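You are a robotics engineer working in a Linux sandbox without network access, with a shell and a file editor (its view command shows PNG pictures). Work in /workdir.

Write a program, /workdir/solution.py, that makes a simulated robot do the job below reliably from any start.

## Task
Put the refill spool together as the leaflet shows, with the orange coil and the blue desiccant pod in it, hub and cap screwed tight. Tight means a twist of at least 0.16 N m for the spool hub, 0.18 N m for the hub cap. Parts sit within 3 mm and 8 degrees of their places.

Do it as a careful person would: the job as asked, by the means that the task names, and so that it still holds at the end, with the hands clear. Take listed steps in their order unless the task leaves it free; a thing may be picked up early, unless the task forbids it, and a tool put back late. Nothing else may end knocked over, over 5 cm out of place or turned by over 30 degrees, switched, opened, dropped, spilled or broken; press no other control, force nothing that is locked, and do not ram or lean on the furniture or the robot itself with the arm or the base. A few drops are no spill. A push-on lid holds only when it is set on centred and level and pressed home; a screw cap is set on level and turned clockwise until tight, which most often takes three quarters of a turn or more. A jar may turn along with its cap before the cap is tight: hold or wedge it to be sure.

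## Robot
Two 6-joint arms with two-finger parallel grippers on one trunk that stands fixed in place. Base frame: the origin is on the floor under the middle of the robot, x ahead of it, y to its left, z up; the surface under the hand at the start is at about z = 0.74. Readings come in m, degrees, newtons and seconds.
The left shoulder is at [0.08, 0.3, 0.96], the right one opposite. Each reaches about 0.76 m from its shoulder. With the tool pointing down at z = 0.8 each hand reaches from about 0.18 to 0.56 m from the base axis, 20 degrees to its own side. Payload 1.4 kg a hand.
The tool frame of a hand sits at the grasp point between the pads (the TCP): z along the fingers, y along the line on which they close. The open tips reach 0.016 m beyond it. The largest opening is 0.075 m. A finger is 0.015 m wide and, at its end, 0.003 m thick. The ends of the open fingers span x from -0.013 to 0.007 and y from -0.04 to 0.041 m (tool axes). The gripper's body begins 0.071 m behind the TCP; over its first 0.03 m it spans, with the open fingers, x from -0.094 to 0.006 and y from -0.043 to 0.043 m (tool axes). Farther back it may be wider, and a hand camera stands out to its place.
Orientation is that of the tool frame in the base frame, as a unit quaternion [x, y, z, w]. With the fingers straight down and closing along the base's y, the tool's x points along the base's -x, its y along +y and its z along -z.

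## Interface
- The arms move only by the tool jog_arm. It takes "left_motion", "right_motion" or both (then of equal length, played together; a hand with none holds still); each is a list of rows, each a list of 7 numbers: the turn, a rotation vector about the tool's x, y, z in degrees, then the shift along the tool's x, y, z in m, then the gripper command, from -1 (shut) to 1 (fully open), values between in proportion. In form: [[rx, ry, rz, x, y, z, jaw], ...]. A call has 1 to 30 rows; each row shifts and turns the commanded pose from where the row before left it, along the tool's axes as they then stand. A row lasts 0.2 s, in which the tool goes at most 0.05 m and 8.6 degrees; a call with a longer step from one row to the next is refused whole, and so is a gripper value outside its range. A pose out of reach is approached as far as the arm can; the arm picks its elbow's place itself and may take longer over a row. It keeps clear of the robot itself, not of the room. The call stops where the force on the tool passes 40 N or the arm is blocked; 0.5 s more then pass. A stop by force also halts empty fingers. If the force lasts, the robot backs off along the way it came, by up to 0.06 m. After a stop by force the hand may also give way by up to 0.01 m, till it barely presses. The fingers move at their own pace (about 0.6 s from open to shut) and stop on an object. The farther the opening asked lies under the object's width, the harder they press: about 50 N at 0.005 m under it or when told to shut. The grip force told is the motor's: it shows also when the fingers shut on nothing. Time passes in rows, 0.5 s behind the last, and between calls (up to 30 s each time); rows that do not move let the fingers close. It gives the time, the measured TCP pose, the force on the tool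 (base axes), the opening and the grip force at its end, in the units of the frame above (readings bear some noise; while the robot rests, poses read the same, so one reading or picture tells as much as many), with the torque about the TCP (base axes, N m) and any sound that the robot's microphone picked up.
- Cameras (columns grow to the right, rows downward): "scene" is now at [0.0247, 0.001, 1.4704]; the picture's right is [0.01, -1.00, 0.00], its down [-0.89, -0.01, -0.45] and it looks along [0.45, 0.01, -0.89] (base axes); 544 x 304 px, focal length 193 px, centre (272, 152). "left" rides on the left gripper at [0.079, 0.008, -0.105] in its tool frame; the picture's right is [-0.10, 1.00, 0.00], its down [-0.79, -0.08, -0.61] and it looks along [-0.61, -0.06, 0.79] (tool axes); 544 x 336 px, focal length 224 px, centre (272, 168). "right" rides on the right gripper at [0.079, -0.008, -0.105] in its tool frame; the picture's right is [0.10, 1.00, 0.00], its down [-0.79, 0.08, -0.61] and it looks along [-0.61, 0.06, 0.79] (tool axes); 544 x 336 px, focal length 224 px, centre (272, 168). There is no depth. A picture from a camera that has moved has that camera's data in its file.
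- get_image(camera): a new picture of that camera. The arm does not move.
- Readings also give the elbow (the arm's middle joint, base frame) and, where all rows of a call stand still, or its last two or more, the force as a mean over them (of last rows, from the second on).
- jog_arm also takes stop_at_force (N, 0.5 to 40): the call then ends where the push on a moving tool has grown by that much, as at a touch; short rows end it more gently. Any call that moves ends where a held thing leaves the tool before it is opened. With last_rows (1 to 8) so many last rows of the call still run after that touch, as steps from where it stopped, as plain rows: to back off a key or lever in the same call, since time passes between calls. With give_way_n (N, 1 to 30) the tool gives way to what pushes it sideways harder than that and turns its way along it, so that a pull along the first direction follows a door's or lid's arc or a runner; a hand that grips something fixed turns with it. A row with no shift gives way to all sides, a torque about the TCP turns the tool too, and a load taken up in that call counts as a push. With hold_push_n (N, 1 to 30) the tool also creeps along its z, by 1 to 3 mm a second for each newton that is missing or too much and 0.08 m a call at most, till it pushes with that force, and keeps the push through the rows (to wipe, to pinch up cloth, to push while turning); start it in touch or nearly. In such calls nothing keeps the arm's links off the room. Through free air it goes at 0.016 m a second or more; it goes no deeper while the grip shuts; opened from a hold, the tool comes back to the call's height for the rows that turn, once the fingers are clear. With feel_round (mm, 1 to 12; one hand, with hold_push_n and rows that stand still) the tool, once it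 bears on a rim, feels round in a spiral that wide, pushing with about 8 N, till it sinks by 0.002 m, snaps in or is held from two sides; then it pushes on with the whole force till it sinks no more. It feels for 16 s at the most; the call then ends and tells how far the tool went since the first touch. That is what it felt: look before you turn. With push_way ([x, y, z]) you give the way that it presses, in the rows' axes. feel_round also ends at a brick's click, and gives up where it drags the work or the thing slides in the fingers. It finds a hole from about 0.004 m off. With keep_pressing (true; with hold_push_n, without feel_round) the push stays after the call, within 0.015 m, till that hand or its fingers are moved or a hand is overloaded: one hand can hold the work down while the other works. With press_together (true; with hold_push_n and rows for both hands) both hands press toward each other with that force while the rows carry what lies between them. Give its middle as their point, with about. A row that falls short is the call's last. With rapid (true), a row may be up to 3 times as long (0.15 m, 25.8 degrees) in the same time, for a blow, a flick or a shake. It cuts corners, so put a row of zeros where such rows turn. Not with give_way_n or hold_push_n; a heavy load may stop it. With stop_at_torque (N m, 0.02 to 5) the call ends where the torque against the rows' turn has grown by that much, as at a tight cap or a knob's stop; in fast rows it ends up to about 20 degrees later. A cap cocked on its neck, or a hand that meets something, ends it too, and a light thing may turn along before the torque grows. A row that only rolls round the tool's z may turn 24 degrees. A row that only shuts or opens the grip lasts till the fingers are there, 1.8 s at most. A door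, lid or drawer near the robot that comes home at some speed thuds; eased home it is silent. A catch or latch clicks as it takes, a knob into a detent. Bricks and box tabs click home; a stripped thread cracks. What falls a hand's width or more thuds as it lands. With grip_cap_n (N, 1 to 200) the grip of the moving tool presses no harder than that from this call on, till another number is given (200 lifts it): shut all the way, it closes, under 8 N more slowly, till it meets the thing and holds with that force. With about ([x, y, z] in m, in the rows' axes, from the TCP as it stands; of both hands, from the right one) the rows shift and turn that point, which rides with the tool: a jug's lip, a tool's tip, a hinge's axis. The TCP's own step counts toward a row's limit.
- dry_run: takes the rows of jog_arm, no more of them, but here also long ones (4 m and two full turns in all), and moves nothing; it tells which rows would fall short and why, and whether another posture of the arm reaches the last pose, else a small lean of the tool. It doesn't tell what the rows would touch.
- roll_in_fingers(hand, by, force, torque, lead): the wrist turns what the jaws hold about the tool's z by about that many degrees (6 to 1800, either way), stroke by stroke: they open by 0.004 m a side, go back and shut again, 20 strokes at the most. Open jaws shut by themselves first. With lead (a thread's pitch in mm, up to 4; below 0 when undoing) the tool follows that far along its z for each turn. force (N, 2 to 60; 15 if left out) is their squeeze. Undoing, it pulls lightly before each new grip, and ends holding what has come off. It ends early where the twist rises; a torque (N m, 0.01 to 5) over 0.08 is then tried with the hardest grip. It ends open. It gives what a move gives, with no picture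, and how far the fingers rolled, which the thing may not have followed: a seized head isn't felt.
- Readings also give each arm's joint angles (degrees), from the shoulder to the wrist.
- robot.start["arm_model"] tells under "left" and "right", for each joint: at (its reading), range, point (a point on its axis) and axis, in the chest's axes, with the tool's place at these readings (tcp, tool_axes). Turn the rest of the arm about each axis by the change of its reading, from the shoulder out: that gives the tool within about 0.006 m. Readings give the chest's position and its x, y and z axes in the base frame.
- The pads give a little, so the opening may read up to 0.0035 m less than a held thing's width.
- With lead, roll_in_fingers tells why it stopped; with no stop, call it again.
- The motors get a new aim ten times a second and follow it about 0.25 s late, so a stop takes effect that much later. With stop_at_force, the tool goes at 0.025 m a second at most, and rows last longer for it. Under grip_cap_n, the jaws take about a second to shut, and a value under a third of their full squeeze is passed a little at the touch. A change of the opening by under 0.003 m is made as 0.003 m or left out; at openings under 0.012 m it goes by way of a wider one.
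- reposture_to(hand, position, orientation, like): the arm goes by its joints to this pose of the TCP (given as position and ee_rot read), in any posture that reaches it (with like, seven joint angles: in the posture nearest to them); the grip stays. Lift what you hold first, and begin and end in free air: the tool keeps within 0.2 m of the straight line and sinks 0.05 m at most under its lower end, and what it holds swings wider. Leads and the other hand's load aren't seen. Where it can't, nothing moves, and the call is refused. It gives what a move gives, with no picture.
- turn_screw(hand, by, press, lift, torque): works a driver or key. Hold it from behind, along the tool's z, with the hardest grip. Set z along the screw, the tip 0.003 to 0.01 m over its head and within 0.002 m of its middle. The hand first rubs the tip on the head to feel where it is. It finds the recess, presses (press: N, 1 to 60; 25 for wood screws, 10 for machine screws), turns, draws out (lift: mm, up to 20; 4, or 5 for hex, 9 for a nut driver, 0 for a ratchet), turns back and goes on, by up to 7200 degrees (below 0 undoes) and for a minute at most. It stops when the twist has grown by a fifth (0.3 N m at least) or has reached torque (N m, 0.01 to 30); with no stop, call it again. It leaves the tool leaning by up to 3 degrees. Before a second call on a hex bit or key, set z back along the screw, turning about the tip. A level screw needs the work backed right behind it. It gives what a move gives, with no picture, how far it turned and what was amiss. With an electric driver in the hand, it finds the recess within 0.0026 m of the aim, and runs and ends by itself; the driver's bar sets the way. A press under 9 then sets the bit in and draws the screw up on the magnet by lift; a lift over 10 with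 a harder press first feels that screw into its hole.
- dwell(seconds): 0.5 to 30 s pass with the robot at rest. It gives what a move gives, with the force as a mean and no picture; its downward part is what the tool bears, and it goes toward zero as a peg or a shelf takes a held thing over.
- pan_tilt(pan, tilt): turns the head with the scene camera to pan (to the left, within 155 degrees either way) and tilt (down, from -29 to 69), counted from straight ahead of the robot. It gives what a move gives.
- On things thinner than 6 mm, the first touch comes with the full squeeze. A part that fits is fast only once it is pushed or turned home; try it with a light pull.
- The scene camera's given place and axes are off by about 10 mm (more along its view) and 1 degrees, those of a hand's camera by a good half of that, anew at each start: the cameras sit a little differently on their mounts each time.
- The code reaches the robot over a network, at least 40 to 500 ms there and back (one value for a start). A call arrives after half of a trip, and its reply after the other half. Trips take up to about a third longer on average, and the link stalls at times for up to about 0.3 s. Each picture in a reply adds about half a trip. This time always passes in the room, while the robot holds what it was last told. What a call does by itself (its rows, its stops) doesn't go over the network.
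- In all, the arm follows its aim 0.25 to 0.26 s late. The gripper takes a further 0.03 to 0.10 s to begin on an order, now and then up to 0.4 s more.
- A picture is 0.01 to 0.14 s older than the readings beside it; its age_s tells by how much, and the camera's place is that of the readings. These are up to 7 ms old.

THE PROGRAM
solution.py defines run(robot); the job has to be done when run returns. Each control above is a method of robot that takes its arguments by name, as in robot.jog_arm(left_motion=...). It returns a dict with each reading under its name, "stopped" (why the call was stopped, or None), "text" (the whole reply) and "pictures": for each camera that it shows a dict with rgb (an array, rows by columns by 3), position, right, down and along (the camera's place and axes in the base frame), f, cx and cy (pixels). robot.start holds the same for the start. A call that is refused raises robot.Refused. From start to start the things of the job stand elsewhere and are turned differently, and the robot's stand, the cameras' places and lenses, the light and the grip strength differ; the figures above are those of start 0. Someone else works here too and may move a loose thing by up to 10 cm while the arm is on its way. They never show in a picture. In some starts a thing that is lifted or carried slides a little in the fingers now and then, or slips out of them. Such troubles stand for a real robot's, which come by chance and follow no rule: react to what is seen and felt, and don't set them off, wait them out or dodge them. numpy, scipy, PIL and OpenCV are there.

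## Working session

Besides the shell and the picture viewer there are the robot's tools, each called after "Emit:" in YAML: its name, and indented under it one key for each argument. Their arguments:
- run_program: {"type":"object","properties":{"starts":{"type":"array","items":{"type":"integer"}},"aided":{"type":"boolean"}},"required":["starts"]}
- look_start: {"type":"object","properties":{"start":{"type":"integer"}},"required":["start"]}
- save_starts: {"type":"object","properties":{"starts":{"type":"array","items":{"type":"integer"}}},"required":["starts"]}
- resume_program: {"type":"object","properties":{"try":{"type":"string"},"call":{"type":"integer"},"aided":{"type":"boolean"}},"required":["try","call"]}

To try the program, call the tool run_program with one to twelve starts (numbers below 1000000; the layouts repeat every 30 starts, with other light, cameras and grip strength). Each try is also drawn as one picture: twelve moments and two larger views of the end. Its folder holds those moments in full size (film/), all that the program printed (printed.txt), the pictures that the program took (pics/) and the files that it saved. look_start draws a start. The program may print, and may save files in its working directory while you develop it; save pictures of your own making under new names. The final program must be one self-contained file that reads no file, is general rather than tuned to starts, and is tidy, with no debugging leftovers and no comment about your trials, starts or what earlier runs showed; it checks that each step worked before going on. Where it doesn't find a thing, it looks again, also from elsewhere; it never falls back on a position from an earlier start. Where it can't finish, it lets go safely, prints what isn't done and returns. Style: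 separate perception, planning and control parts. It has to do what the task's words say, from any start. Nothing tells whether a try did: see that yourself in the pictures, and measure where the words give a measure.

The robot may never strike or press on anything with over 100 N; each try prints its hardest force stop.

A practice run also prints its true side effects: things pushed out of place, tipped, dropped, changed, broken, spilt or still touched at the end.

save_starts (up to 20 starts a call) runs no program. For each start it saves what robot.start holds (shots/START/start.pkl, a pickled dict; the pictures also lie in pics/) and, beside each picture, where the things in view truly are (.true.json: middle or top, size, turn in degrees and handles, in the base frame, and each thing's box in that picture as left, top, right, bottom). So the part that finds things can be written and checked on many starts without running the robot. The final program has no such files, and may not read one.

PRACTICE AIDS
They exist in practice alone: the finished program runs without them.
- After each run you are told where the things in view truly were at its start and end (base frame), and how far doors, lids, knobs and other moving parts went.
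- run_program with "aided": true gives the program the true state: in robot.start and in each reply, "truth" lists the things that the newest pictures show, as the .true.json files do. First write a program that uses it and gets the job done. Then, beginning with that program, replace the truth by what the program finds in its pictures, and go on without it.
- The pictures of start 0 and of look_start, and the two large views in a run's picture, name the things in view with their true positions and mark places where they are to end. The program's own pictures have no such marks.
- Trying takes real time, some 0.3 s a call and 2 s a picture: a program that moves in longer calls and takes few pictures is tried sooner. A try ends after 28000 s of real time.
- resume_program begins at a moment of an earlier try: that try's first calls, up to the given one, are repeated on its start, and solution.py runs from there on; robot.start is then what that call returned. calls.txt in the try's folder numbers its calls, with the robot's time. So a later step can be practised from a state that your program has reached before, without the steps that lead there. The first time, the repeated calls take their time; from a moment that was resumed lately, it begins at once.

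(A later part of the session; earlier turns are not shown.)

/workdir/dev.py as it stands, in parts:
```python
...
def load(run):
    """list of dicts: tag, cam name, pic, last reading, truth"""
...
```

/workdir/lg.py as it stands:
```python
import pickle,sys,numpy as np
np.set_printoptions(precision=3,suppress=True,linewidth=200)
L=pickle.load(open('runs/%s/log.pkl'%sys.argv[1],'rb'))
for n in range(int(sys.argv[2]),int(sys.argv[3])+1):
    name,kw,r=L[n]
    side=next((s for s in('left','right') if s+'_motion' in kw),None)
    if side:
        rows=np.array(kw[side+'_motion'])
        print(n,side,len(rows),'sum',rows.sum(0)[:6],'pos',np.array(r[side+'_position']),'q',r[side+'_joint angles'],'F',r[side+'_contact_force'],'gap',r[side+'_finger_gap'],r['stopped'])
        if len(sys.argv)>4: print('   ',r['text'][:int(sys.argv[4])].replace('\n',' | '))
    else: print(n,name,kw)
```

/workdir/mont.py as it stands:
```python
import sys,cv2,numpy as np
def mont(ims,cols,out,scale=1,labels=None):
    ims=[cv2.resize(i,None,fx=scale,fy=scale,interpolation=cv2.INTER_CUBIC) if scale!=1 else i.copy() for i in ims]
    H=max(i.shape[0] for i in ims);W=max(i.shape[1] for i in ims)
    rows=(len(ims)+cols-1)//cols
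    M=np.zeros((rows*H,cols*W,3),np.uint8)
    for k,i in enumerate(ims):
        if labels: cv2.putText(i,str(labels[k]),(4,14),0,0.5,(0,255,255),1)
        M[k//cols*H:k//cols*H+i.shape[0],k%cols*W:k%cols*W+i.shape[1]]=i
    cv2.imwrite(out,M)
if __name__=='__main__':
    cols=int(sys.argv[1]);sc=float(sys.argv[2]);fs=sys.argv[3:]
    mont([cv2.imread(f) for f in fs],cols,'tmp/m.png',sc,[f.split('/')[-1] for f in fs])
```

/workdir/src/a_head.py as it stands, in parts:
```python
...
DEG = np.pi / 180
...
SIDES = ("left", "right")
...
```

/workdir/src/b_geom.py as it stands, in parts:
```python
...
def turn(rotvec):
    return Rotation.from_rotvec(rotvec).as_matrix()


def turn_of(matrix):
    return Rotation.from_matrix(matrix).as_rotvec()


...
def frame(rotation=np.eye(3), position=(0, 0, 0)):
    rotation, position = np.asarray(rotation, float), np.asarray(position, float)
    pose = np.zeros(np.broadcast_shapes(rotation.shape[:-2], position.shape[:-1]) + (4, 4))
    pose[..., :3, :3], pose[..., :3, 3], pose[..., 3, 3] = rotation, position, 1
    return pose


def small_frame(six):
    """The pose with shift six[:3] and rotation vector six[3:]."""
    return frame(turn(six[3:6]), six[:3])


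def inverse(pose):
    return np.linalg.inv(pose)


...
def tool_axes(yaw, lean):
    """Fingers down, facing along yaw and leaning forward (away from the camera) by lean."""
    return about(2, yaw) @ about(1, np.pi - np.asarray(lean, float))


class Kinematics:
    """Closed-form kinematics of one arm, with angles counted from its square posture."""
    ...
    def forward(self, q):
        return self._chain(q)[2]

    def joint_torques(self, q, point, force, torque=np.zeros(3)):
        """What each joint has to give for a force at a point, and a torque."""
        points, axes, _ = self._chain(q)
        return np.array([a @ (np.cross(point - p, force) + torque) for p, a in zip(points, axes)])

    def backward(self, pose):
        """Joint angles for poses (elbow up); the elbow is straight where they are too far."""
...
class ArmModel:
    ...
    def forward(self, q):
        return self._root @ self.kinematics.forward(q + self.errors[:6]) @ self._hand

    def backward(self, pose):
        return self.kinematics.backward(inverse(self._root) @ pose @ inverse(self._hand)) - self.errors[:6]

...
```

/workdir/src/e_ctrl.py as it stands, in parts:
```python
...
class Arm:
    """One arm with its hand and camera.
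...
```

View /workdir/runs/036_start28/film.png

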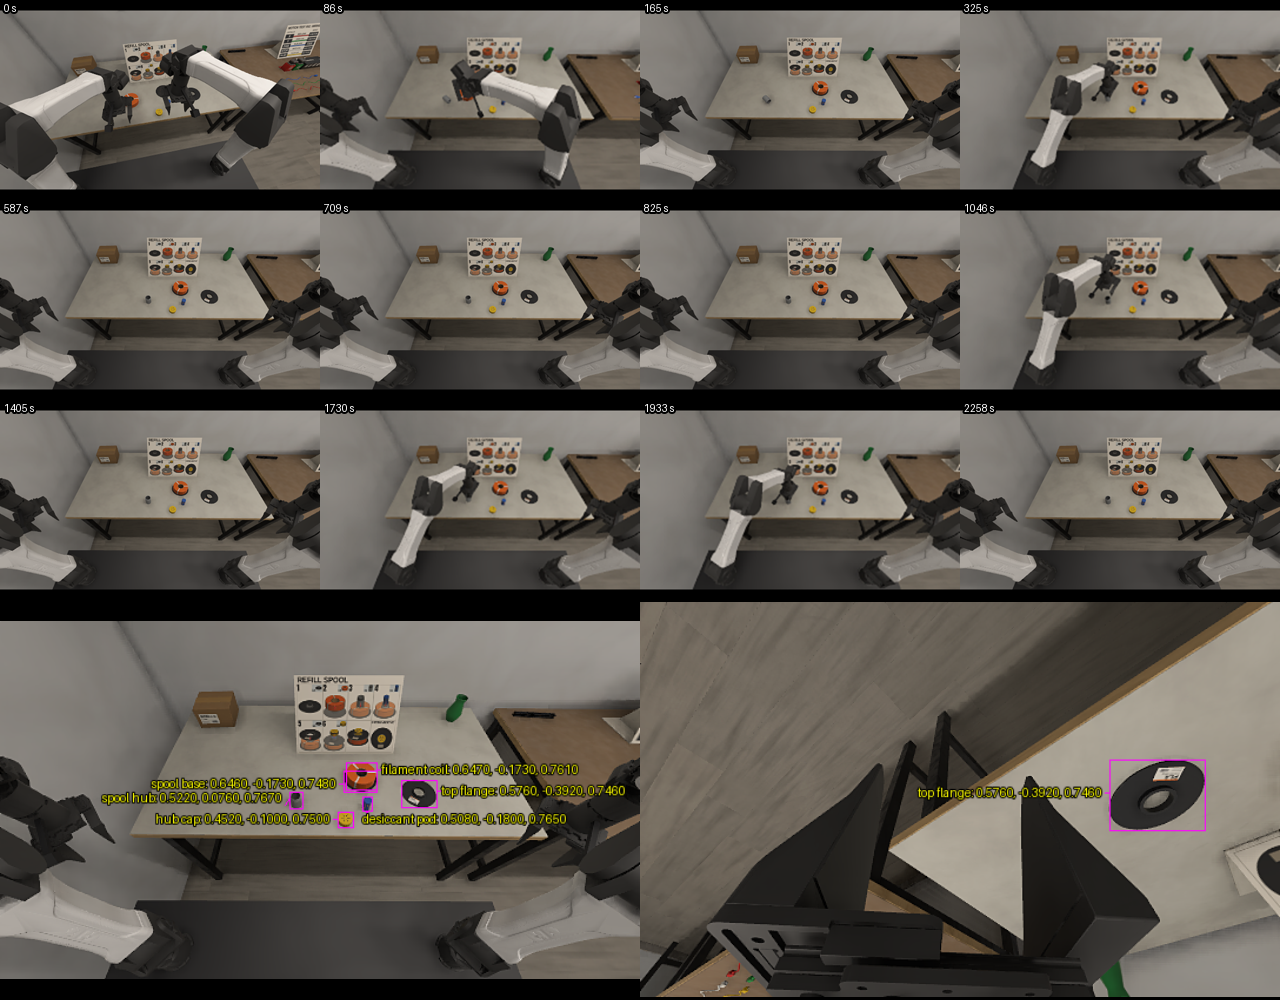

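```bash
cd /workdir; python3 lg.py 036_start17 386 424 | cut -c1-230
```

```text
386 right 11 sum [-0.281  0.189  0.236  0.017  0.001  0.02 ] pos [0.455 0.201 0.778] q [52.3, 68.9, 0.0, 50.8, 18.0, 92.6, 2.0] F [2.8, 3.6, 0.8] gap 0.0491 None
387 right 4 sum [-0.001  0.001 -0.121  0.001 -0.     0.001] pos [0.453 0.2   0.776] q [52.3, 69.0, 0.0, 51.1, 18.0, 92.6, 2.0] F [-0.4, 0.9, 0.4] gap 0.0491 None
388 right 4 sum [-0.022 -0.001  0.037  0.     0.001 -0.   ] pos [0.453 0.2   0.775] q [52.3, 69.0, 0.0, 51.2, 18.0, 92.4, 2.0] F [-4.7, -5.8, 1.3] gap 0.0491 None
389 right 9 sum [ 0.025  0.     0.083  0.003 -0.     0.004] pos [0.453 0.199 0.768] q [52.3, 69.8, 0.0, 51.0, 17.9, 92.5, 2.0] F [-2.5, -1.8, 0.8] gap 0.0491 None
390 right 2 sum [-0.049 -0.102 -0.035 -0.002 -0.    -0.006] pos [0.453 0.199 0.768] q [52.3, 69.8, 0.0, 51.0, 17.7, 92.5, 2.0] F [6.0, 6.9, 0.9] gap 0.0491 None
391 right 2 sum [-0. -0.  0. -0. -0. -0.] pos [0.453 0.2   0.768] q [52.3, 69.6, 0.0, 51.5, 17.0, 92.5, 2.0] F [-0.5, 0.2, -0.5] gap 0.0701 None
392 right 11 sum [-0.049 -0.553 -0.081 -0.035 -0.    -0.036] pos [0.451 0.197 0.812] q [52.3, 65.0, 0.0, 50.3, 23.4, 92.4, 1.9] F [5.3, 6.9, -1.0] gap 0.0701 None
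393 right 30 sum [36.23  41.224 85.031  0.117 -0.64  -0.255] pos [ 0.25  -0.527  0.956] q [-48.7, 12.5, 0.0, 95.8, 69.1, 91.5, -3.3] F [-1.1, 2.4, -1.5] gap 0.0701 None
394 right 3 sum [ 0.  0.  0. -0. -0. -0.] pos [ 0.25  -0.526  0.956] q [-48.6, 12.5, 0.0, 95.8, 69.2, 91.5, -3.3] F [-1.2, 3.1, -1.2] gap 0.0701 None
395 left 20 sum [ 12.696 -14.858  63.657  -0.059  -0.346   0.13 ] pos [0.445 0.202 0.845] q [14.3, 28.8, 0.0, 99.2, 36.9, 89.3, -2.7] F [-3.3, 0.2, -0.1] gap 0.075 None
396 get_image {'camera': 'left'}
397 left 12 sum [-0.079 -0.068  0.026  0.002 -0.     0.06 ] pos [0.465 0.197 0.788] q [14.3, 37.6, 0.0, 99.3, 26.9, 89.3, -3.1] F [0.2, -0.4, 1.3] gap 0.0699 None
398 get_image {'camera': 'left'}
399 left 10 sum [-0.029 -0.194  0.007  0.007 -0.     0.024] pos [0.465 0.196 0.765] q [14.3, 40.3, 0.0, 100.9, 22.0, 89.3, -2.9] F [-3.3, 0.8, 1.0] gap 0.0699 None
400 left 4 sum [ 0.009  0.06  -0.124  0.    -0.     0.   ] pos [0.465 0.196 0.765] q [14.4, 40.3, 0.0, 100.9, 22.0, 89.3, -2.9] F [-2.6, 0.7, 1.2] gap 0.0699 None
401 left 4 sum [-0.007 -0.004 -0.065 -0.     0.    -0.   ] pos [0.465 0.196 0.765] q [14.4, 40.4, 0.0, 100.9, 22.0, 89.2, -2.9] F [-3.2, 1.1, 1.4] gap 0.0699 None
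402 left 4 sum [ 0.009 -0.056  0.066 -0.    -0.    -0.001] pos [0.467 0.196 0.765] q [14.4, 40.3, 0.0, 101.1, 21.4, 89.2, -2.9] F [-0.4, 0.2, 0.7] gap 0.0699 None
403 left 4 sum [-0.042  0.07   0.113  0.     0.     0.   ] pos [0.462 0.197 0.763] q [14.4, 40.4, 0.0, 101.5, 21.7, 89.2, -2.9] F [-3.4, 1.5, 0.0] gap 0.0699 None
404 left 2 sum [-0.  0. -0.  0. -0. -0.] pos [0.462 0.197 0.763] q [14.4, 40.4, 0.0, 101.5, 21.7, 89.2, -2.9] F [-1.7, 0.2, 0.3] gap 0.0489 None
405 left 8 sum [-0.074 -0.478  0.002 -0.012  0.    -0.03 ] pos [0.463 0.197 0.789] q [14.4, 37.3, 0.0, 99.6, 27.1, 89.3, -2.9] F [-1.9, -0.4, -1.3] gap 0.0489 None
406 get_image {'camera': 'left'}
407 left 14 sum [ 5.35   0.462 19.323 -0.094 -0.143 -0.033] pos [0.475 0.028 0.856] q [33.3, 49.2, 0.0, 62.3, 51.9, 89.0, -3.9] F [-4.3, 2.5, 1.0] gap 0.0489 None
408 get_image {'camera': 'left'}
409 left 18 sum [14.436  0.159 -4.053  0.002  0.016  0.011] pos [0.486 0.041 0.839] q [26.4, 54.6, 0.0, 57.2, 54.8, 73.3, -6.9] F [-5.7, 2.8, -0.7] gap 0.0489 None
410 left 4 sum [-0.002 -0.    -0.17   0.001  0.001  0.004] pos [0.487 0.04  0.835] q [26.4, 54.6, 0.0, 58.3, 53.2, 73.2, -6.8] F [-1.1, 0.1, 0.3] gap 0.0489 None
411 left 4 sum [ 0.003  0.     0.17   0.     0.    -0.   ] pos [0.487 0.039 0.835] q [26.4, 54.5, 0.0, 58.3, 53.2, 72.9, -6.9] F [3.0, -2.0, 0.4] gap 0.0489 None
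412 left 4 sum [-0.004 -0.001 -0.168  0.    -0.    -0.   ] pos [0.488 0.039 0.835] q [26.3, 54.6, 0.0, 58.4, 52.7, 72.9, -6.9] F [-2.8, 2.0, 0.3] gap 0.0489 None
413 left 4 sum [-0.053  0.012  0.186  0.001 -0.    -0.   ] pos [0.488 0.038 0.835] q [26.4, 54.5, 0.0, 58.4, 52.7, 72.9, -6.9] F [-1.6, 0.8, -1.1] gap 0.0489 None
414 left 4 sum [ 0.051 -0.013 -0.218  0.001 -0.    -0.001] pos [0.488 0.038 0.834] q [26.5, 54.5, 0.0, 58.8, 52.3, 72.9, -6.9] F [4.6, -2.1, 0.4] gap 0.0489 None
415 left 4 sum [ 0.036 -0.004  0.014  0.    -0.    -0.   ] pos [0.485 0.041 0.833] q [26.3, 54.5, 0.0, 58.9, 53.0, 72.9, -6.9] F [2.8, -0.9, 0.4] gap 0.0489 None
416 left 8 sum [-0.027  0.004  0.187  0.002  0.001  0.004] pos [0.488 0.038 0.833] q [26.4, 54.5, 0.0, 58.9, 52.1, 72.9, -6.9] F [2.0, -0.3, 0.8] gap 0.0489 None
417 left 4 sum [-0.003 -0.    -0.182  0.    -0.    -0.   ] pos [0.489 0.039 0.833] q [26.3, 54.5, 0.0, 58.9, 52.1, 72.9, -6.9] F [1.1, -0.5, 0.3] gap 0.0489 None
418 left 4 sum [ 0.004  0.001  0.184  0.    -0.    -0.   ] pos [0.489 0.039 0.831] q [26.3, 54.5, 0.0, 59.2, 51.8, 72.9, -7.1] F [-2.3, 0.5, -0.1] gap 0.0489 None
419 left 15 sum [ 0.025 -0.031 -0.011  0.001 -0.011  0.002] pos [0.482 0.03  0.832] q [27.6, 54.0, 0.0, 60.2, 51.0, 73.2, -5.9] F [-5.5, 3.2, -0.2] gap 0.0489 None
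420 left 24 sum [-14.136  -0.768   4.637   0.004  -0.007   0.01 ] pos [0.479 0.026 0.827] q [33.1, 51.0, 0.0, 65.9, 45.8, 88.6, -4.1] F [3.2, -2.4, 4.3] gap 0.0489 None
421 left 12 sum [-0.004  0.007  0.007  0.002  0.003  0.003] pos [0.48  0.027 0.827] q [32.9, 50.8, 0.0, 66.3, 45.3, 88.6, -4.6] F [-0.7, -0.4, 3.9] gap 0.0489 None
422 left 10 sum [ 0.105 -0.954  0.201 -0.018  0.001 -0.031] pos [0.484 0.025 0.852] q [32.9, 50.7, 0.0, 60.7, 50.9, 88.6, -4.6] F [3.9, -2.1, 1.6] gap 0.0489 None
423 left 8 sum [-0.118  0.956 -0.2    0.008 -0.    -0.003] pos [0.478 0.029 0.845] q [32.9, 50.6, 0.0, 62.2, 50.8, 88.6, -4.6] F [3.1, -2.4, 0.3] gap 0.0489 None
424 get_image {'camera': 'left'}
```

```bash
cd /workdir; cat > aims.py <<'E'
from off import *
def pose(r,side): return frame(Rotation.from_quat(r[side+'_ee_rot']).as_matrix(),r[side+'_position'])
def track(d):
    L=pickle.load(open('runs/%s/log.pkl'%d,'rb'));st=L[0][2]
    K={s:Kinematics(st['arm_model'][s],np.round(st['chest position'],3)) for s in SIDES};A={s:pose(st,s) for s in SIDES};out=[]
    for n,(name,kw,r) in enumerate(L):
        for s in SIDES:
            if s+'_motion' in kw:
                path=[]
                for row in kw[s+'_motion']: A[s]=A[s]@frame(turn(np.array(row[:3])*DEG),row[3:6]);path.append(K[s].backward(A[s]))
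                out.append((n,s,np.array(path)/DEG,K[s].backward(pose(r,s))/DEG,np.array(r[s+'_joint angles'])))
        if r.get('stopped'): A={s:pose(r,s) for s in SIDES}
        if name=='reposture_to': A[kw['hand']]=frame(Rotation.from_quat(kw['orientation']).as_matrix(),kw['position'])
    return out
if __name__=='__main__':
    for n,s,p,q,raw in track(sys.argv[1]):
        if int(sys.argv[2])<=n<=int(sys.argv[3]): print(n,s,'q',q,'aim-q',p[-1]-q,'lead-q',p[-2]-q)
E
python3 aims.py 036_start17 395 424;  python3 aims.py 036_start17 80 100
```

```text
395 left q [-14.24  28.76   9.25 -53.22  -0.78  -2.72] aim-q [ 0.17 -0.28  0.24 -0.61 -0.25 -0.52] lead-q [ 0.17 -0.28  0.24 -0.61 -0.25 -0.52]
397 left q [-14.32  37.62   9.22 -63.09  -0.72  -3.13] aim-q [ 0.04 -0.38  1.18 -0.5  -0.19  0.08] lead-q [-0.05  0.6   0.7  -1.5  -0.63 -0.57]
399 left q [-14.36  40.31  10.95 -68.1   -0.74  -2.86] aim-q [ 0.02 -0.06  0.98 -0.22 -0.14 -0.15] lead-q [-0.02  0.79  1.48 -1.4  -0.81  0.31]
400 left q [-14.4   40.3   10.96 -68.1   -0.73  -2.82] aim-q [ 0.04  0.    0.97 -0.22 -0.15 -0.04] lead-q [ 0.04  0.    1.37 -1.16 -0.69 -0.04]
401 left q [-14.37  40.33  10.95 -68.11  -0.73  -2.85] aim-q [ 0.04 -0.02  0.98 -0.21 -0.14  0.03] lead-q [ 0.34 -0.02  1.47 -1.36 -0.8   0.03]
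402 left q [-14.37  40.31  11.08 -68.59  -0.83  -2.96] aim-q [ 0.   -0.07  0.85  0.27 -0.05  0.11] lead-q [ 0.   -1.27  1.43 -1.09 -0.82  0.11]
403 left q [-14.39  40.33  11.59 -68.41  -0.78  -2.94] aim-q [ 0.02 -0.02  0.35  0.09 -0.05 -0.02] lead-q [ 0.02 -0.02  1.02  0.49 -0.05 -0.02]
404 left q [-14.39  40.33  11.59 -68.41  -0.78  -2.94] aim-q [ 0.02 -0.02  0.35  0.09 -0.05 -0.02] lead-q [ 0.02 -0.02  0.35  0.09 -0.05 -0.02]
405 left q [-14.42  37.27   9.63 -63.03  -0.69  -2.9 ] aim-q [ 0.07 -0.81  0.43 -0.05 -0.1  -0.07] lead-q [ 0.2  -2.31 -0.14  0.45 -0.16 -0.28]
407 left q [-33.29  49.2  -27.65 -38.1   -1.    -3.8 ] aim-q [ 0.2  -0.37  1.89 -1.09 -0.09 -0.44] lead-q [ 0.2  -0.37  1.89 -1.09 -0.09 -0.44]
409 left q [-26.43  54.57 -32.74 -35.2  -16.75  -6.92] aim-q [ 0.12 -1.15  2.63 -1.53 -0.43 -0.17] lead-q [ 0.5  -0.3   2.07 -1.03 -1.09 -0.79]
410 left q [-26.41  54.57 -31.71 -36.74 -16.89  -6.84] aim-q [ 0.09 -0.87  2.24 -0.91 -0.29 -0.07] lead-q [ 0.4  -2.07  2.64 -1.85 -0.82 -0.07]
411 left q [-26.44  54.42 -31.44 -36.99 -17.    -6.92] aim-q [ 0.13 -0.72  1.98 -0.66 -0.18 -0.16] lead-q [ 0.5  -2.19  2.47 -1.82 -0.83 -0.66]
412 left q [-26.34  54.6  -31.66 -37.2  -17.08  -6.87] aim-q [ 0.02 -0.9   2.19 -0.45 -0.09 -0.04] lead-q [ 0.46 -2.64  2.77 -1.82 -0.86 -0.04]
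413 left q [-26.43  54.55 -31.59 -37.22 -17.07  -6.89] aim-q [ 0.09 -0.85  2.12 -0.43 -0.04 -0.19] lead-q [ 0.09 -2.86  2.79 -2.   -0.04 -0.69]
414 left q [-26.41  54.41 -30.99 -37.82 -17.18  -6.9 ] aim-q [ 0.1  -0.71  1.52  0.16  0.01  0.02] lead-q [ 0.4  -2.99  2.28 -1.62 -0.52  0.02]
415 left q [-26.31  54.46 -31.1  -37.03 -17.18  -6.94] aim-q [-0.01 -0.76  1.63 -0.63 -0.03  0.04] lead-q [ 0.37 -3.31  2.48 -0.23 -0.03  0.04]
416 left q [-26.41  54.38 -30.88 -38.11 -17.03  -6.9 ] aim-q [ 0.08 -0.37  2.05 -0.49 -0.14 -0.18] lead-q [ 0.01 -1.87  2.55 -1.66  0.01 -0.79]
417 left q [-26.33  54.57 -31.2  -37.85 -17.04  -6.85] aim-q [ 0.   -0.57  2.37 -0.74 -0.13 -0.04] lead-q [ 0.31 -1.77  2.77 -1.68 -0.66 -0.04]
418 left q [-26.32  54.57 -30.82 -38.2  -17.08  -7.11] aim-q [-0.01 -0.56  1.98 -0.39 -0.09  0.04] lead-q [-0.01 -2.03  2.47 -1.54 -0.74 -0.45]
419 left q [-27.63  53.92 -29.71 -39.02 -16.76  -5.9 ] aim-q [ 0.07 -0.76  2.46 -0.7  -0.15  0.1 ] lead-q [-0.44 -2.26  2.96 -1.88  0.18  0.65]
420 left q [-33.12  50.97 -24.06 -44.25  -1.34  -4.09] aim-q [-0.14 -0.71  3.2  -1.88  0.11  0.08] lead-q [-0.65 -2.21  3.7  -3.06  0.61  0.63]
421 left q [-32.87  50.86 -23.86 -44.59  -1.51  -4.57] aim-q [-0.05 -0.21  3.19 -2.11  0.19  0.23] lead-q [ 0.33 -1.66  3.69 -3.29  0.26 -0.39]
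422 left q [-32.92  50.61 -29.14 -39.25  -1.33  -4.55] aim-q [ 0.09 -1.06  2.41 -1.23 -0.19 -0.06] lead-q [ 0.18 -2.56  1.85 -0.73 -0.24 -0.21]
423 left q [-32.93  50.55 -27.58 -39.31  -1.34  -4.59] aim-q [ 0.07 -2.15  2.83 -1.05  0.    0.19] lead-q [ 0.07 -2.15  2.83 -1.05  0.    0.19]
80 right q [-48.18  12.46   6.05 -20.83  -1.68   2.78] aim-q [-0.32 -0.02 -0.78  0.8   0.26  0.61] lead-q [-0.32 -0.02 -0.78  0.8   0.26  0.61]
82 left q [ -7.99  46.51 -21.81 -44.78   0.34   1.18] aim-q [-0.04  0.37 -0.65 -0.54 -0.36 -0.54] lead-q [-0.04  0.37 -0.65 -0.54 -0.36 -0.54]
84 left q [ -7.94  55.26 -25.5  -50.1    0.04   0.71] aim-q [-0.1  -0.5   0.91 -0.98 -0.3   0.03] lead-q [-0.19  0.7   0.11 -1.78 -0.85 -0.57]
86 left q [ -7.92  57.33 -23.79 -55.09  -0.58   0.67] aim-q [-0.03 -0.18  1.19 -0.41  0.17  0.03] lead-q [-0.06  0.85  1.69 -1.56 -0.49  0.  ]
87 left q [ -7.85  57.33 -23.36 -55.39  -0.59   0.73] aim-q [-0.07 -0.18  0.77 -0.11  0.18 -0.06] lead-q [-0.07 -1.38  1.17 -1.03  0.58 -0.06]
88 left q [ -7.94  57.34 -23.36 -55.39  -0.47   0.68] aim-q [-0.01 -0.19  0.76 -0.11  0.06  0.05] lead-q [-0.31 -1.66  1.25 -1.23  0.55  0.05]
89 left q [ -7.97  57.24 -23.16 -55.74  -0.56   0.72] aim-q [ 0.02 -0.09  0.57  0.24  0.09 -0.04] lead-q [ 0.02 -1.83  1.15 -1.09  0.09 -0.04]
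90 left q [ -7.94  57.34 -23.34 -54.96  -0.51   0.68] aim-q [-0.03 -0.18  0.75 -0.55  0.09  0.04] lead-q [-0.03 -2.19  1.42 -0.15  0.49  0.04]
91 left q [ -7.96  57.34 -23.29 -55.    -0.5    0.7 ] aim-q [-0.01 -0.19  0.7  -0.5   0.08  0.01] lead-q [-0.01 -0.19  0.7  -0.5   0.08  0.01]
92 left q [ -7.95  55.46 -24.61 -50.87  -0.57   0.71] aim-q [ 0.01 -1.45 -1.32  0.11 -0.37  0.13] lead-q [ 0.08 -2.95 -1.8   0.61 -0.41  0.02]
94 left q [-28.71  42.46  -5.79 -58.09  -0.29   0.98] aim-q [ 0.26 -0.14 -0.9  -0.17 -0.36  0.35] lead-q [ 0.06  0.88 -0.4  -1.32 -0.28  0.61]
96 left q [-28.14  45.89  -4.9  -62.3   -0.42   1.02] aim-q [-0.17 -0.55 -0.23 -0.45 -0.38  0.2 ] lead-q [ 0.21  0.48  0.27 -1.59 -0.69  0.48]
97 left q [-28.2   45.91  -4.88 -62.32  -0.29   1.06] aim-q [-0.11 -0.47 -0.2  -0.54 -0.56  0.12] lead-q [-0.42  0.35  0.2  -0.54 -0.56  0.12]
98 left q [-28.13  45.96  -4.31 -62.23  -0.37   1.03] aim-q [-0.18 -0.52 -0.76 -0.65 -0.43  0.19] lead-q [-0.55  0.49 -0.27 -0.65 -0.95  0.19]
99 left q [-28.21  46.26  -4.43 -62.4   -0.36   1.  ] aim-q [-0.1  -0.82 -0.64 -0.51 -0.43  0.19] lead-q [-0.54  0.37 -1.03 -1.42 -0.43  0.19]
100 left q [-28.22  46.15  -4.28 -62.58  -0.44   1.01] aim-q [-0.1  -0.71 -0.8  -0.39 -0.34  0.14] lead-q [-0.6  -1.91 -1.27 -0.39 -0.34  0.14]
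```

```bash
cd /workdir; cat > aims2.py <<'E'
from off import *
def pose(r,side): return frame(Rotation.from_quat(r[side+'_ee_rot']).as_matrix(),r[side+'_position'])
def track(d):
    L=pickle.load(open('runs/%s/log.pkl'%d,'rb'));st=L[0][2]
    K={s:Kinematics(st['arm_model'][s],np.round(st['chest position'],3)) for s in SIDES};A={s:pose(st,s) for s in SIDES};out=[]
    for n,(name,kw,r) in enumerate(L):
        for s in SIDES:
            if s+'_motion' in kw:
                for row in kw[s+'_motion']: A[s]=A[s]@frame(turn(np.array(row[:3])*DEG),row[3:6])
                P=pose(r,s);q=K[s].backward(P)
                tau=K[s].joint_torques(q,P[:3,3],np.array(r[s+'_contact_force']),np.array(r[s+'_wrist_torque']))
                est=q-tau/Arm.STIFFNESS
                D=inverse(K[s].forward(est))@A[s]
                out.append((n,s,q/DEG,(K[s].backward(A[s])-q)/DEG,(est-q)/DEG,np.r_[D[:3,3]*1000,turn_of(D[:3,:3])/DEG],r[s+'_finger_gap']))
        if r.get('stopped'): A={s:pose(r,s) for s in SIDES}
        if name=='reposture_to': A[kw['hand']]=frame(Rotation.from_quat(kw['orientation']).as_matrix(),kw['position'])
    return out
if __name__=='__main__':
    for n,s,q,a,e,D,g in track(sys.argv[1]):
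        if int(sys.argv[2])<=n<=int(sys.argv[3]) and s==sys.argv[4] and n%int(sys.argv[5])==0: print(n,s,'q',q.round(),'aim-q',a.round(1),'est-q',e.round(1),'D',D.round(1))
E
python3 aims2.py 036_start17 0 430 left 3
```

```text
6 left q [ 13.  45. -29. -23. -39. -79.] aim-q [-0.2  0.3 -0.4  0.5 -0.7 -0.6] est-q [ 0.6 -0.4 -0.8 -4.6  0.8 -1.1] D [ -2.1 -25.8   8.3   5.4  -0.6  -3.7]
12 left q [-29.  36.  -9. -62. -18. -23.] aim-q [-0.1 -0.4  0.4 -0.9  0.4  0.7] est-q [-0.3  0.9  1.5  7.3 -0.6  0.8] D [-43.9  19.7  -9.9  -4.9  -8.8   3.2]
18 left q [-41.  62. -54. -37.  11.  21.] aim-q [-0.1  1.2 -0.7  0.3  0.6  0.5] est-q [  0.1  -0.9  -1.7 -14.5   0.2   1.2] D [77.  31.6 -4.8 -6.6 16.1  4.6]
24 left q [ 48.  14.   4. -17.   1.  -3.] aim-q [ 0.3 -0.1 -0.1 -0.1 -0.7 -0.7] est-q [-0.1 -0.5 -1.1 -4.4 -0.6 -0.4] D [22.3  0.6  1.1  0.4  5.5 -0.1]
84 left q [ -8.  55. -25. -50.   0.   1.] aim-q [-0.1 -0.5  0.9 -1.  -0.3  0. ] est-q [0.2 0.2 0.5 3.1 0.5 0. ] D [-18.3  -5.4  -1.9   0.9  -4.4   0.3]
87 left q [ -8.  57. -23. -55.  -1.   1.] aim-q [-0.1 -0.2  0.8 -0.1  0.2 -0.1] est-q [ 0.   0.6  0.7  3.7  0.1 -0.2] D [-20.2  -1.   -3.   -0.   -4.6   0. ]
90 left q [ -8.  57. -23. -55.  -1.   1.] aim-q [-0.  -0.2  0.7 -0.5  0.1  0. ] est-q [-0.2  0.  -0.2 -2.  -0.4 -0.2] D [11.8  2.8 -0.5 -0.6  2.2 -0.5]
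96 left q [-28.  46.  -5. -62.  -0.   1.] aim-q [-0.2 -0.6 -0.2 -0.4 -0.4  0.2] est-q [ 0.2 -0.7 -0.6 -1.7 -0.2  0.3] D [ 8.8 -3.2  0.6  0.3  1.7  0.4]
99 left q [-28.  46.  -4. -62.  -0.   1.] aim-q [-0.1 -0.8 -0.6 -0.5 -0.4  0.2] est-q [ 0.2 -1.5 -1.7 -7.1  0.  -0.2] D [40.5 -3.4 -1.6  0.4  8.4 -0.2]
102 left q [-28.  46.  -5. -62.  -0.   1.] aim-q [-0.1 -0.7 -0.6 -0.7 -0.4  0.1] est-q [ 0.2 -0.9 -0.7 -1.9 -0.1 -0.1] D [ 6.9 -3.9  0.3  0.4  1.5  0.1]
105 left q [-28.  47.  -4. -63.  -0.   1.] aim-q [-0.   0.  -0.1  0.1  0.   0. ] est-q [-0.1 -0.8 -0.9 -3.4 -0.2 -0.1] D [25.1  1.5  2.8 -0.3  5.  -0.2]
120 left q [-48.  57. -21. -54. -12. -30.] aim-q [-0.2 -0.2  1.  -0.5 -0.1  0.1] est-q [-0.1  0.4  0.8  4.6  0.1  0.2] D [-21.7   9.8  -1.6  -2.5  -4.8   1.4]
123 left q [-48.  57. -21. -55. -12. -30.] aim-q [-0.1 -0.1  0.6 -0.1 -0.1  0.1] est-q [-0.1  0.1 -0.2 -2.   0.1 -0.3] D [10.2 -6.8 -1.2  1.3  2.  -0.9]
126 left q [-48.  55. -23. -50. -12. -30.] aim-q [-0.2 -0.8  0.4 -0.3  0.1  0.1] est-q [ 0.2 -0.3 -0.   0.9  0.4 -0. ] D [-6.4 -1.6 -0.7 -0.2 -1.3  0.5]
132 left q [  3.  33.  23. -79.   0.  -0.] aim-q [-0.  -0.2  0.4  0.  -0.1  0.1] est-q [ 0.3 -0.1 -0.   0.2  0.8 -0.4] D [ 2.3 -4.9  0.3  1.   0.2 -0.2]
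135 left q [  2.  34.  23. -79.   0.  -0.] aim-q [ 0.   0.1 -0.1  0.1 -0.  -0. ] est-q [-0.   0.1 -0.2 -1.2 -0.1  0.1] D [ 5.8  0.8 -1.2 -0.1  1.3  0. ]
141 left q [   4.   29.   49. -124.   -2.   -0.] aim-q [ 0.2 -0.2  0.7 -0.4 -0.1  0.2] est-q [ 0.1  0.   0.2  0.6  0.4 -0. ] D [-1.6 -1.4 -1.1  0.5 -0.7 -0.2]
144 left q [   4.   29.   49. -125.   -2.   -0.] aim-q [ 0.2  0.1  0.5  0.5 -0.1 -0. ] est-q [ 0.1  0.2  0.3  1.2  0.4 -0.1] D [-2.6 -0.7 -0.2  0.4 -0.7 -0.2]
147 left q [   4.   22.   49. -118.   -2.   -0.] aim-q [ 0.1 -0.1 -0.1  0.5 -0.  -0.1] est-q [-0.1 -0.4 -0.6 -2.2 -0.6 -0.1] D [16.7  2.7 -2.9 -0.7  3.4 -0.3]
150 left q [ 12.  52.  -1. -40. -40.  75.] aim-q [ 0.2  0.4 -0.   0.3 -1.2  0.3] est-q [ 0.8 -0.4 -1.  -4.2 -0.4  1.7] D [ 5.7 21.8  7.2 -4.8  1.9 -2.2]
153 left q [ 12.  56.  -2. -42. -41.  75.] aim-q [ 0.1  0.4 -0.1  0.2 -0.6 -0.2] est-q [ 0.8 -0.5 -1.4 -6.1  0.1  1.7] D [ 7.4 30.4  8.6 -6.5  2.3 -3.2]
156 left q [ 12.  57.  -2. -43. -41.  75.] aim-q [-0.  -0.   0.1 -0.1 -0.   0. ] est-q [ 0.4 -0.2 -0.5 -2.3  0.5  0.7] D [ 4.4 10.9  3.6 -2.4  1.  -1. ]
159 left q [ -9.  25.   7. -48.   0.   2.] aim-q [ 0.1 -0.7  0.9 -0.6  0.3 -0.7] est-q [-0.1  0.5  1.2  5.9  0.2 -0.1] D [-31.9   0.7  -5.    0.1  -7.9   0.4]
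162 left q [ -9.  33.   8. -57.   1.   1.] aim-q [ 0.1  0.3  0.2  0.3 -0.  -0.2] est-q [ 0.1  0.2  0.1  0.   0.2 -0. ] D [ 2.2 -0.6  0.5  0.2  0.5  0.2]
165 left q [ -9.  37.   9. -61.   1.   1.] aim-q [-0.  -0.2  0.5 -0.1  0.   0. ] est-q [ 0.1  0.2  0.6  3.5  0.1 -0. ] D [-17.2  -1.5  -0.1   0.2  -4.   -0. ]
168 left q [ -9.  37.   9. -61.   1.   1.] aim-q [ 0.3  0.3  0.5  0.3  0.  -0. ] est-q [-0.1  0.3  0.4  2.2 -0.4  0.2] D [-8.1  4.2  1.5 -0.5 -1.9 -0.3]
174 left q [-26.  46. -19. -45. -15.   3.] aim-q [ 0.1 -0.1  0.5 -0.2 -0.2  0.1] est-q [ 0.4 -0.4 -0.6 -2.9  0.6 -0. ] D [20.1 -3.3  3.2  0.7  4.1 -0.9]
177 left q [-27.  46. -18. -46. -15.   3.] aim-q [ 0.1  0.   0.3 -0.1 -0.1  0.1] est-q [ 0.2 -0.4 -0.6 -3.   0.2 -0. ] D [20.2 -0.2  2.7  0.1  4.2 -1.1]
180 left q [-27.  46. -18. -46. -15.   3.] aim-q [ 0.  -0.1  0.   0.1  0.1 -0. ] est-q [ 0.4 -0.8 -1.5 -8.   0.8  0.1] D [46.8 -2.5 -0.8  0.2 10.1 -2.1]
183 left q [-26.  47. -18. -46. -15.   3.] aim-q [-0.  -0.4  0.8 -0.3 -0.1 -0.1] est-q [-0.2  0.7  1.1  6.1 -0.5 -0.2] D [-31.7  -0.4  -5.5  -0.   -7.5   1.7]
186 left q [-33.  47. -16. -48.   1.   5.] aim-q [ 0.   0.   0.4 -0.4  0.3  0.1] est-q [-0.1  0.2  0.1  0.4 -0.1  0.3] D [-2.3  1.7  0.2 -0.3 -0.7  0.1]
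189 left q [-33.  49. -16. -50.   1.   5.] aim-q [ 0.1  3.9  3.   1.5 -0.1 -0. ] est-q [ 0.1  3.2  0.9 -4.9 -0.5  0.3] D [43.9  5.4  1.7 -1.2  9.   0.5]
192 left q [-33.  50. -19. -43. -11. -43.] aim-q [ 0.   4.   2.8  1.  -0.1 -0.8] est-q [ 0.3  3.5  1.3 -4.3  1.5 -1.4] D [ 20.2 -29.3   4.6   6.2   4.1  -1.6]
195 left q [-33.  54. -26. -28. -16. -90.] aim-q [ 0.2  2.9  1.1  0.1  0.1 -0.2] est-q [-0.   1.8  0.1 -7.7  0.1 -1.4] D [  3.  -44.6   8.3   9.5  -0.1  -4. ]
198 left q [-33.  54. -27. -28. -16. -90.] aim-q [-0.1  0.1 -0.1  0.1  0.  -0. ] est-q [ 0.2 -0.   0.   0.1  0.6 -0.1] D [-3.9  0.2  1.5  0.1 -0.6  0.2]
204 left q [-34.  56. -29. -26.  16.  96.] aim-q [ 0.1 -0.4  1.2 -0.6 -0.1  0.1] est-q [-0.2 -0.   0.1  0.4 -0.3  0.2] D [-2.3  0.7  2.2  0.2 -0.2 -0.2]
207 left q [-34.  56. -29. -26.  16.  96.] aim-q [ 0.1 -0.4  1.1 -0.5  0.1  0. ] est-q [-0.3  0.2  0.2  0.5 -0.6 -0.2] D [-5.  -1.8  0.8  0.6 -0.7 -0.8]
210 left q [-34.  56. -30. -26.  16.  96.] aim-q [-0.   4.1  2.6 -0.4 -0.6  0. ] est-q [ 0.1  2.9  0.5 -8.1 -0.4  1.2] D [ -1.1  50.9  13.8 -10.5  -1.1   4.2]
213 left q [-34.  49. -15. -49.   6.  21.] aim-q [-0.1  3.7  3.4  1.7 -0.6 -0.7] est-q [-0.4  5.1  3.7  8.3 -0.5 -0.8] D [-32.5  -9.2  -7.7   2.9  -7.5  -1.2]
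216 left q [-32.  50. -17. -43. -13. -53.] aim-q [-0.3  3.6  3.2  2.1  1.1 -0.9] est-q [ 0.   3.7  2.1  0.2  2.  -0.7] D [  5.1 -15.    3.5   3.    1.   -0. ]
219 left q [-32.  55. -27. -27. -16. -96.] aim-q [-0.   2.7  1.6 -0.1  0.5  0.1] est-q [  0.1   1.7  -0.4 -10.2   1.   -1.5] D [ -7.1 -60.1  10.8  12.5  -1.9  -4.8]
222 left q [-32.  55. -27. -27. -16. -96.] aim-q [-0.1 -0.   0.2 -0.3  0.1  0.2] est-q [-0.2  0.2  0.2  0.6 -0.4  0. ] D [ 2.2  3.9 -2.6 -1.   0.6 -0. ]
228 left q [-34.  56. -30. -26.  16.  96.] aim-q [-0.1 -0.6  1.4 -0.5  0.2  0.1] est-q [-0.1  0.2  0.3  1.9 -0.1 -0.4] D [-0.4 -7.1 -2.   2.1 -0.1 -1. ]
231 left q [-34.  56. -30. -26.  16.  96.] aim-q [-0.1 -0.4  1.1 -0.4  0.1 -0. ] est-q [-0.  -0.6 -1.  -5.9 -0.3  0.9] D [-2.9 36.6  8.2 -7.3 -1.2  3.1]
234 left q [-34.  57. -30. -26.  16.  96.] aim-q [ 0.   4.3  2.3 -0.1 -0.5 -0. ] est-q [ 0.   3.1  0.7 -7.1 -0.3  1.2] D [-1.4 44.9 12.9 -9.4 -0.9  3.9]
237 left q [-34.  50. -17. -48.   5.  21.] aim-q [-0.1  3.6  3.6  1.6 -0.5 -0.5] est-q [-0.2  4.1  2.4  2.4 -0.  -0.4] D [ 2.7 -0.1  0.4  0.5  0.1  0. ]
240 left q [-32.  51. -20. -41. -14. -53.] aim-q [-0.2  3.3  4.   1.6  1.1 -0.7] est-q [-0.2  5.   3.6  7.1  1.5  0.2] D [-18.9  19.6 -10.1  -5.2  -4.3   2.4]
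243 left q [-32.  56. -28. -27. -16. -95.] aim-q [-0.1  2.8  1.4  0.3  0.6  0.1] est-q [ 0.1  2.4  0.8 -5.2  0.6 -1. ] D [ -3.2 -28.9   5.2   6.3  -0.6  -2.7]
246 left q [-32.  56. -29. -27. -16. -95.] aim-q [-0.   0.   0.  -0.1 -0.   0. ] est-q [ 0.2  0.1 -0.1 -1.7  0.5 -0.4] D [-3.8 -7.7  0.6  1.7 -0.6 -0.7]
252 left q [-34.  57. -32. -25.  16.  96.] aim-q [ 0.1 -0.4  1.4 -0.7 -0.  -0.2] est-q [ -0.1  -0.7  -1.6 -10.6  -0.2   1.9] D [ -8.5  63.    9.9 -12.7  -1.8   5.6]
255 left q [-34.  57. -32. -25.  16.  96.] aim-q [ 0.  -0.4  1.6 -0.9  0.1 -0. ] est-q [-0.5 -0.6 -1.4 -9.7 -1.1  1.6] D [-13.6  55.7  10.8 -11.4  -2.7   4.3]
258 left q [-34.  58. -33. -24.  16.  96.] aim-q [ 0.   4.2  2.6 -0.3 -0.6 -0. ] est-q [-0.3  3.6  0.8 -8.9 -1.2  1.1] D [ -8.4  49.5   9.4 -10.5  -1.8   3.6]
261 left q [-33.  50. -18. -48.   5.  21.] aim-q [-0.3  3.7  3.6  2.  -0.2 -0.7] est-q [-0.4  3.6  1.6 -1.8 -0.  -0.4] D [27.5 10.7  2.2 -1.9  5.5  0.6]
264 left q [-32.  52. -22. -40. -14. -53.] aim-q [-0.3  3.4  4.   1.7  1.7 -1.3] est-q [-0.   4.3  3.   4.1  2.7 -0.7] D [-8.8  3.1 -1.3 -1.2 -2.1  1.4]
267 left q [-32.  57. -31. -25. -17. -95.] aim-q [-0.   2.8  1.4  0.2  0.7  0. ] est-q [-0.1  2.1  1.  -2.5 -0.4 -0.7] D [  4.5 -16.2   5.6   3.6   0.7  -1.8]
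270 left q [-32.  57. -32. -24. -17. -95.] aim-q [-0.1 -0.   0.1 -0.1 -0.   0.1] est-q [ 0.3  0.1 -0.  -0.8  1.   0.1] D [-6.8 -2.9  1.4  0.7 -1.1  0.2]
276 left q [-34.  59. -34. -24.  16.  96.] aim-q [ 0.1 -1.2  2.2 -0.8 -0.   0. ] est-q [ 0.  -0.1 -0.4 -3.1  0.2  0.6] D [-1.8 20.5  1.4 -3.6 -0.2  1.5]
279 left q [-34.  58. -33. -25.  16.  96.] aim-q [-0.  -0.5  1.1 -0.3  0.   0. ] est-q [ 0.3  1.   1.5  8.2  0.7 -1.3] D [  2.2 -41.  -18.9  10.    1.5  -4. ]
282 left q [-34.  60. -36. -22.  16.  96.] aim-q [ 0.   3.7  3.4 -1.1 -0.6  0. ] est-q [ 0.2  3.4  0.6 -9.9 -0.2  1.5] D [ -2.3  56.8   9.1 -11.5  -1.    4.7]
285 left q [-34.  54. -25. -40.  12.  47.] aim-q [-0.2  4.3  2.9  0.9 -0.6 -0. ] est-q [-0.4  3.4  0.7 -7.9 -0.6  1.1] D [37.5 43.5  4.2 -8.7  8.   3.2]
288 left q [-34.  56. -27. -38.  12.  47.] aim-q [ 0.   8.6  5.6  1.  -1.2  0.3] est-q [ 0.1  7.9  3.6 -3.5  0.3  0.8] D [28.2 21.4  6.5 -4.2  5.8  2. ]
291 left q [-34.  56. -28. -38.  10.  41.] aim-q [-0.   8.3  6.3  0.1 -1.1 -1.8] est-q [-0.3  8.3  4.  -2.4 -0.7 -1.1] D [19.3 16.8  5.1 -2.8  4.   1.1]
294 left q [-34.  55. -25. -41.   8.  31.] aim-q [-0.1  8.3  6.2  0.8 -1.7 -3. ] est-q [-0.3  9.   4.4 -1.8 -1.  -2.7] D [17.5  9.7 -1.2 -1.2  3.7  0.6]
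297 left q [-34.  55. -27. -39.   9.  31.] aim-q [-0.  -0.   0.1 -0.   0.   0. ] est-q [ -0.2  -0.8  -1.9 -12.1  -0.1   1.1] D [55.9 38.4 -4.3 -7.8 12.4  3.2]
369 left q [ 47.  12.   6. -19.   2.   1.] aim-q [ 0.7  0.8 -1.3  0.9 -0.3 -1. ] est-q [ 0.1 -0.4 -1.2 -5.7  0.9 -0.6] D [27.9  0.2 -0.9  1.1  7.8  0.2]
399 left q [-14.  40.  11. -68.  -1.  -3.] aim-q [ 0.  -0.1  1.  -0.2 -0.1 -0.1] est-q [ 0.  -0.2 -0.8 -4.3 -0.   0. ] D [31.2 -1.8 -1.3  0.4  5.9  0.1]
402 left q [-14.  40.  11. -69.  -1.  -3.] aim-q [ 0.  -0.1  0.9  0.3 -0.   0.1] est-q [-0.   0.2  0.  -0.1 -0.1  0.1] D [ 6.8 -0.  -0.3 -0.   1.  -0.1]
405 left q [-14.  37.  10. -63.  -1.  -3.] aim-q [ 0.1 -0.8  0.4 -0.  -0.1 -0.1] est-q [ 0.3 -0.5 -0.6 -2.1  0.7 -0.2] D [14.7 -4.5 -1.4  1.   2.7  0. ]
411 left q [-26.  54. -31. -37. -17.  -7.] aim-q [ 0.1 -0.7  2.  -0.7 -0.2 -0.2] est-q [ 0.   0.4  0.8  4.6  0.3 -0.2] D [-19.    1.2  -1.4  -0.1  -5.    1.4]
414 left q [-26.  54. -31. -38. -17.  -7.] aim-q [ 0.1 -0.7  1.5  0.2  0.   0. ] est-q [-0.2  0.6  1.1  6.9 -0.1  0.5] D [-29.4   4.8  -5.6  -1.   -7.3   2.4]
417 left q [-26.  55. -31. -38. -17.  -7.] aim-q [ 0.  -0.6  2.4 -0.7 -0.1 -0. ] est-q [-0.1  0.2  0.3  1.7 -0.   0. ] D [-0.9  1.2  2.5 -0.1 -1.1  0.4]
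420 left q [-33.  51. -24. -44.  -1.  -4.] aim-q [-0.1 -0.7  3.2 -1.9  0.1  0.1] est-q [ 0.1  1.7  1.6  5.4  0.2 -0.2] D [-30.3  -0.1  -9.4  -0.5  -8.1   0.1]
423 left q [-33.  51. -28. -39.  -1.  -5.] aim-q [ 0.1 -2.2  2.8 -1.1  0.   0.2] est-q [ 0.1  0.4  0.9  5.5  0.5 -0.1] D [-25.3  -0.   -9.1  -0.1  -7.2  -0.1]
426 left q [-39.  49. -22. -45.  14.  -3.] aim-q [-0.2 -1.2  2.8 -1.4  0.5  0.4] est-q [-0.3 -0.1 -0.1 -0.5 -0.5  0. ] D [ 9.7  2.4  0.6 -0.9  0.9 -0.2]
429 left q [-39.  49. -21. -47.  15.  -2.] aim-q [-0.2 -0.9  1.8 -0.2  0.1  0.1] est-q [-0.  -0.1  0.1  1.5  0.1 -0.2] D [ 0.3 -1.9  0.4 -0.  -0.8 -0.3]
```

```bash
cd /workdir; cat > aims3.py <<'E'
from off import *
from scipy.optimize import least_squares
def pose(r,side): return frame(Rotation.from_quat(r[side+'_ee_rot']).as_matrix(),r[side+'_position'])
def track(d):
    L=pickle.load(open(d+'/log.pkl','rb'));st=L[0][2]
    K={s:Kinematics(st['arm_model'][s],np.round(st['chest position'],3)) for s in SIDES};A={s:pose(st,s) for s in SIDES};out={s:[] for s in SIDES};ep=0
    for n,(name,kw,r) in enumerate(L):
        for s in SIDES:
            if s+'_motion' in kw:
                for row in kw[s+'_motion']: A[s]=A[s]@frame(turn(np.array(row[:3])*DEG),row[3:6])
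                q=K[s].backward(pose(r,s));e=(K[s].backward(A[s])-q)/DEG
                if r[s+'_finger_force']<3 and abs(e[1])<2.5 and not r['stopped'] and ep==0: out[s].append((n,A[s].copy(),q))
        if r.get('stopped') or 'out of reach' in r.get('text',''): ep+=1
    return K,out,st
for d in sorted(glob.glob('runs/'+sys.argv[1])):
    K,out,st=track(d)
    for s in SIDES:
      for part in (out[s][:len(out[s])//2],out[s][len(out[s])//2:]) if len(sys.argv)>2 else (out[s],):
        if len(part)<15: continue
        A=np.array([o[1] for o in part]);Q=np.array([o[2] for o in part]);P0=frame(position=st[s+'_position'])
        def f(x): return ((K[s].backward(P0@small_frame(x)@inverse(P0)@A)-Q)/Arm.LAG.mean(0)).ravel()
        x=least_squares(f,np.zeros(6),x_scale=.01,loss='soft_l1').x
        print(d[9:],s,len(part),'rms %.2f -> %.2f'%(np.sqrt((f(0*x)**2).mean()),np.sqrt((f(x)**2).mean())),'shift',(x[:3]*1000).round(1),'rot',(x[3:]/DEG).round(2),'start tilt',(turn_of(tool_axes(0,0)@pose(st,s)[:3,:3].T)/DEG).round(2),'mean',(f(0*x).reshape(-1,6).mean(0)*Arm.LAG.mean(0)/DEG).round(2))
E
ulimit -v 3000000; export OMP_NUM_THREADS=1 OPENBLAS_NUM_THREADS=1; timeout 400 python3 aims3.py '036*'
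```

```text
start13 left 55 rms 0.92 -> 0.86 shift [-0.5  0.2 -1.4] rot [-0.15  0.08 -0.03] start tilt [-0.34 -1.15 -0.46] mean [ 0.01  0.33 -0.43  0.26  0.16  0.18]
start13 right 36 rms 0.66 -> 0.64 shift [ 0.4 -0.  -0.1] rot [ 0.05  0.04 -0.1 ] start tilt [-0.23  0.23 -0.34] mean [ 0.06  0.03  0.2  -0.14 -0.05  0.06]
start14 left 30 rms 1.07 -> 1.05 shift [-0.4  0.3 -1. ] rot [ 0.04  0.26 -0.02] start tilt [ 0.69 -0.    0.23] mean [-0.    0.28 -0.09 -0.04  0.05  0.1 ]
start15 left 61 rms 0.84 -> 0.74 shift [-0.9  0.6 -1.2] rot [0.11 0.08 0.03] start tilt [ 0.57 -0.    0.23] mean [-0.07  0.43 -0.47  0.24 -0.09  0.12]
start15 right 69 rms 0.88 -> 0.81 shift [-1.1  0.3 -1.1] rot [-0.18  0.1  -0.01] start tilt [-0.69 -0.   -0.57] mean [-0.1   0.32 -0.36  0.16  0.16  0.21]
start16 left 85 rms 0.72 -> 0.70 shift [-0.2  0.1 -0.8] rot [-0.04  0.03  0.05] start tilt [-0.57  0.23  0.23] mean [-0.03  0.09 -0.08  0.21  0.04  0.09]
start16 right 22 rms 0.74 -> 0.66 shift [ 0.3  0.3 -1.4] rot [-0.06 -0.12 -0.08] start tilt [ 0.34 -1.26  0.46] mean [-0.01  0.18 -0.29  0.25  0.14  0.03]
start17 left 126 rms 1.04 -> 0.81 shift [ 1.9 -1.2 -0.7] rot [0.05 0.03 0.03] start tilt [0.11 0.69 0.69] mean [ 0.08 -0.15  0.8  -0.35 -0.04 -0.08]
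start17 right 61 rms 0.64 -> 0.59 shift [-0.2 -0.6 -1.1] rot [-0.    0.1  -0.07] start tilt [-0.57  0.23 -0.23] mean [ 0.1   0.08 -0.27  0.19 -0.02 -0.01]
start18 left 66 rms 0.77 -> 0.74 shift [-0.3  0.3 -1. ] rot [-0.05  0.1   0.02] start tilt [ 0.   -1.03 -0.57] mean [-0.04  0.31 -0.26  0.06  0.09  0.15]
start18 right 78 rms 0.72 -> 0.59 shift [ 2.  -1.2  0.6] rot [-0.05  0.01  0.11] start tilt [ 0.23 -0.    0.46] mean [ 0.14  0.02  0.37 -0.22 -0.01 -0.23]
start19 left 80 rms 0.54 -> 0.50 shift [ 0.5  0.6 -0.7] rot [-0.05  0.05  0.04] start tilt [ 0.57 -0.23  0.46] mean [-0.12  0.11 -0.09  0.14  0.05  0.06]
start19 right 27 rms 0.86 -> 0.85 shift [-0.6 -0.1 -0.4] rot [-0.06  0.13 -0.13] start tilt [-0.69 -0.   -0.23] mean [ 0.04  0.34 -0.24 -0.11  0.11 -0.01]
start25 left 81 rms 0.79 -> 0.64 shift [ 0.5  1.3 -1.3] rot [-0.16 -0.1   0.05] start tilt [ 0.69 -0.    0.69] mean [-0.21  0.19 -0.35  0.43  0.09  0.15]
start25 right 70 rms 0.87 -> 0.79 shift [-1.1  0.8 -1.3] rot [-0.07  0.03 -0.19] start tilt [0.8  0.11 0.46] mean [-0.   -0.05 -0.04  0.14  0.07  0.18]
start28 left 469 rms 0.74 -> 0.58 shift [-0.1 -1.6 -2.4] rot [ 0.06 -0.17 -0.1 ] start tilt [0.69 0.11 0.57] mean [ 0.22 -0.05 -0.07  0.38 -0.13 -0.07]
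start28 right 59 rms 0.81 -> 0.76 shift [-0.6  0.8 -1.2] rot [-0.1   0.2   0.02] start tilt [-0.69 -0.23 -0.34] mean [-0.11  0.32 -0.32  0.07  0.12  0.19]
```

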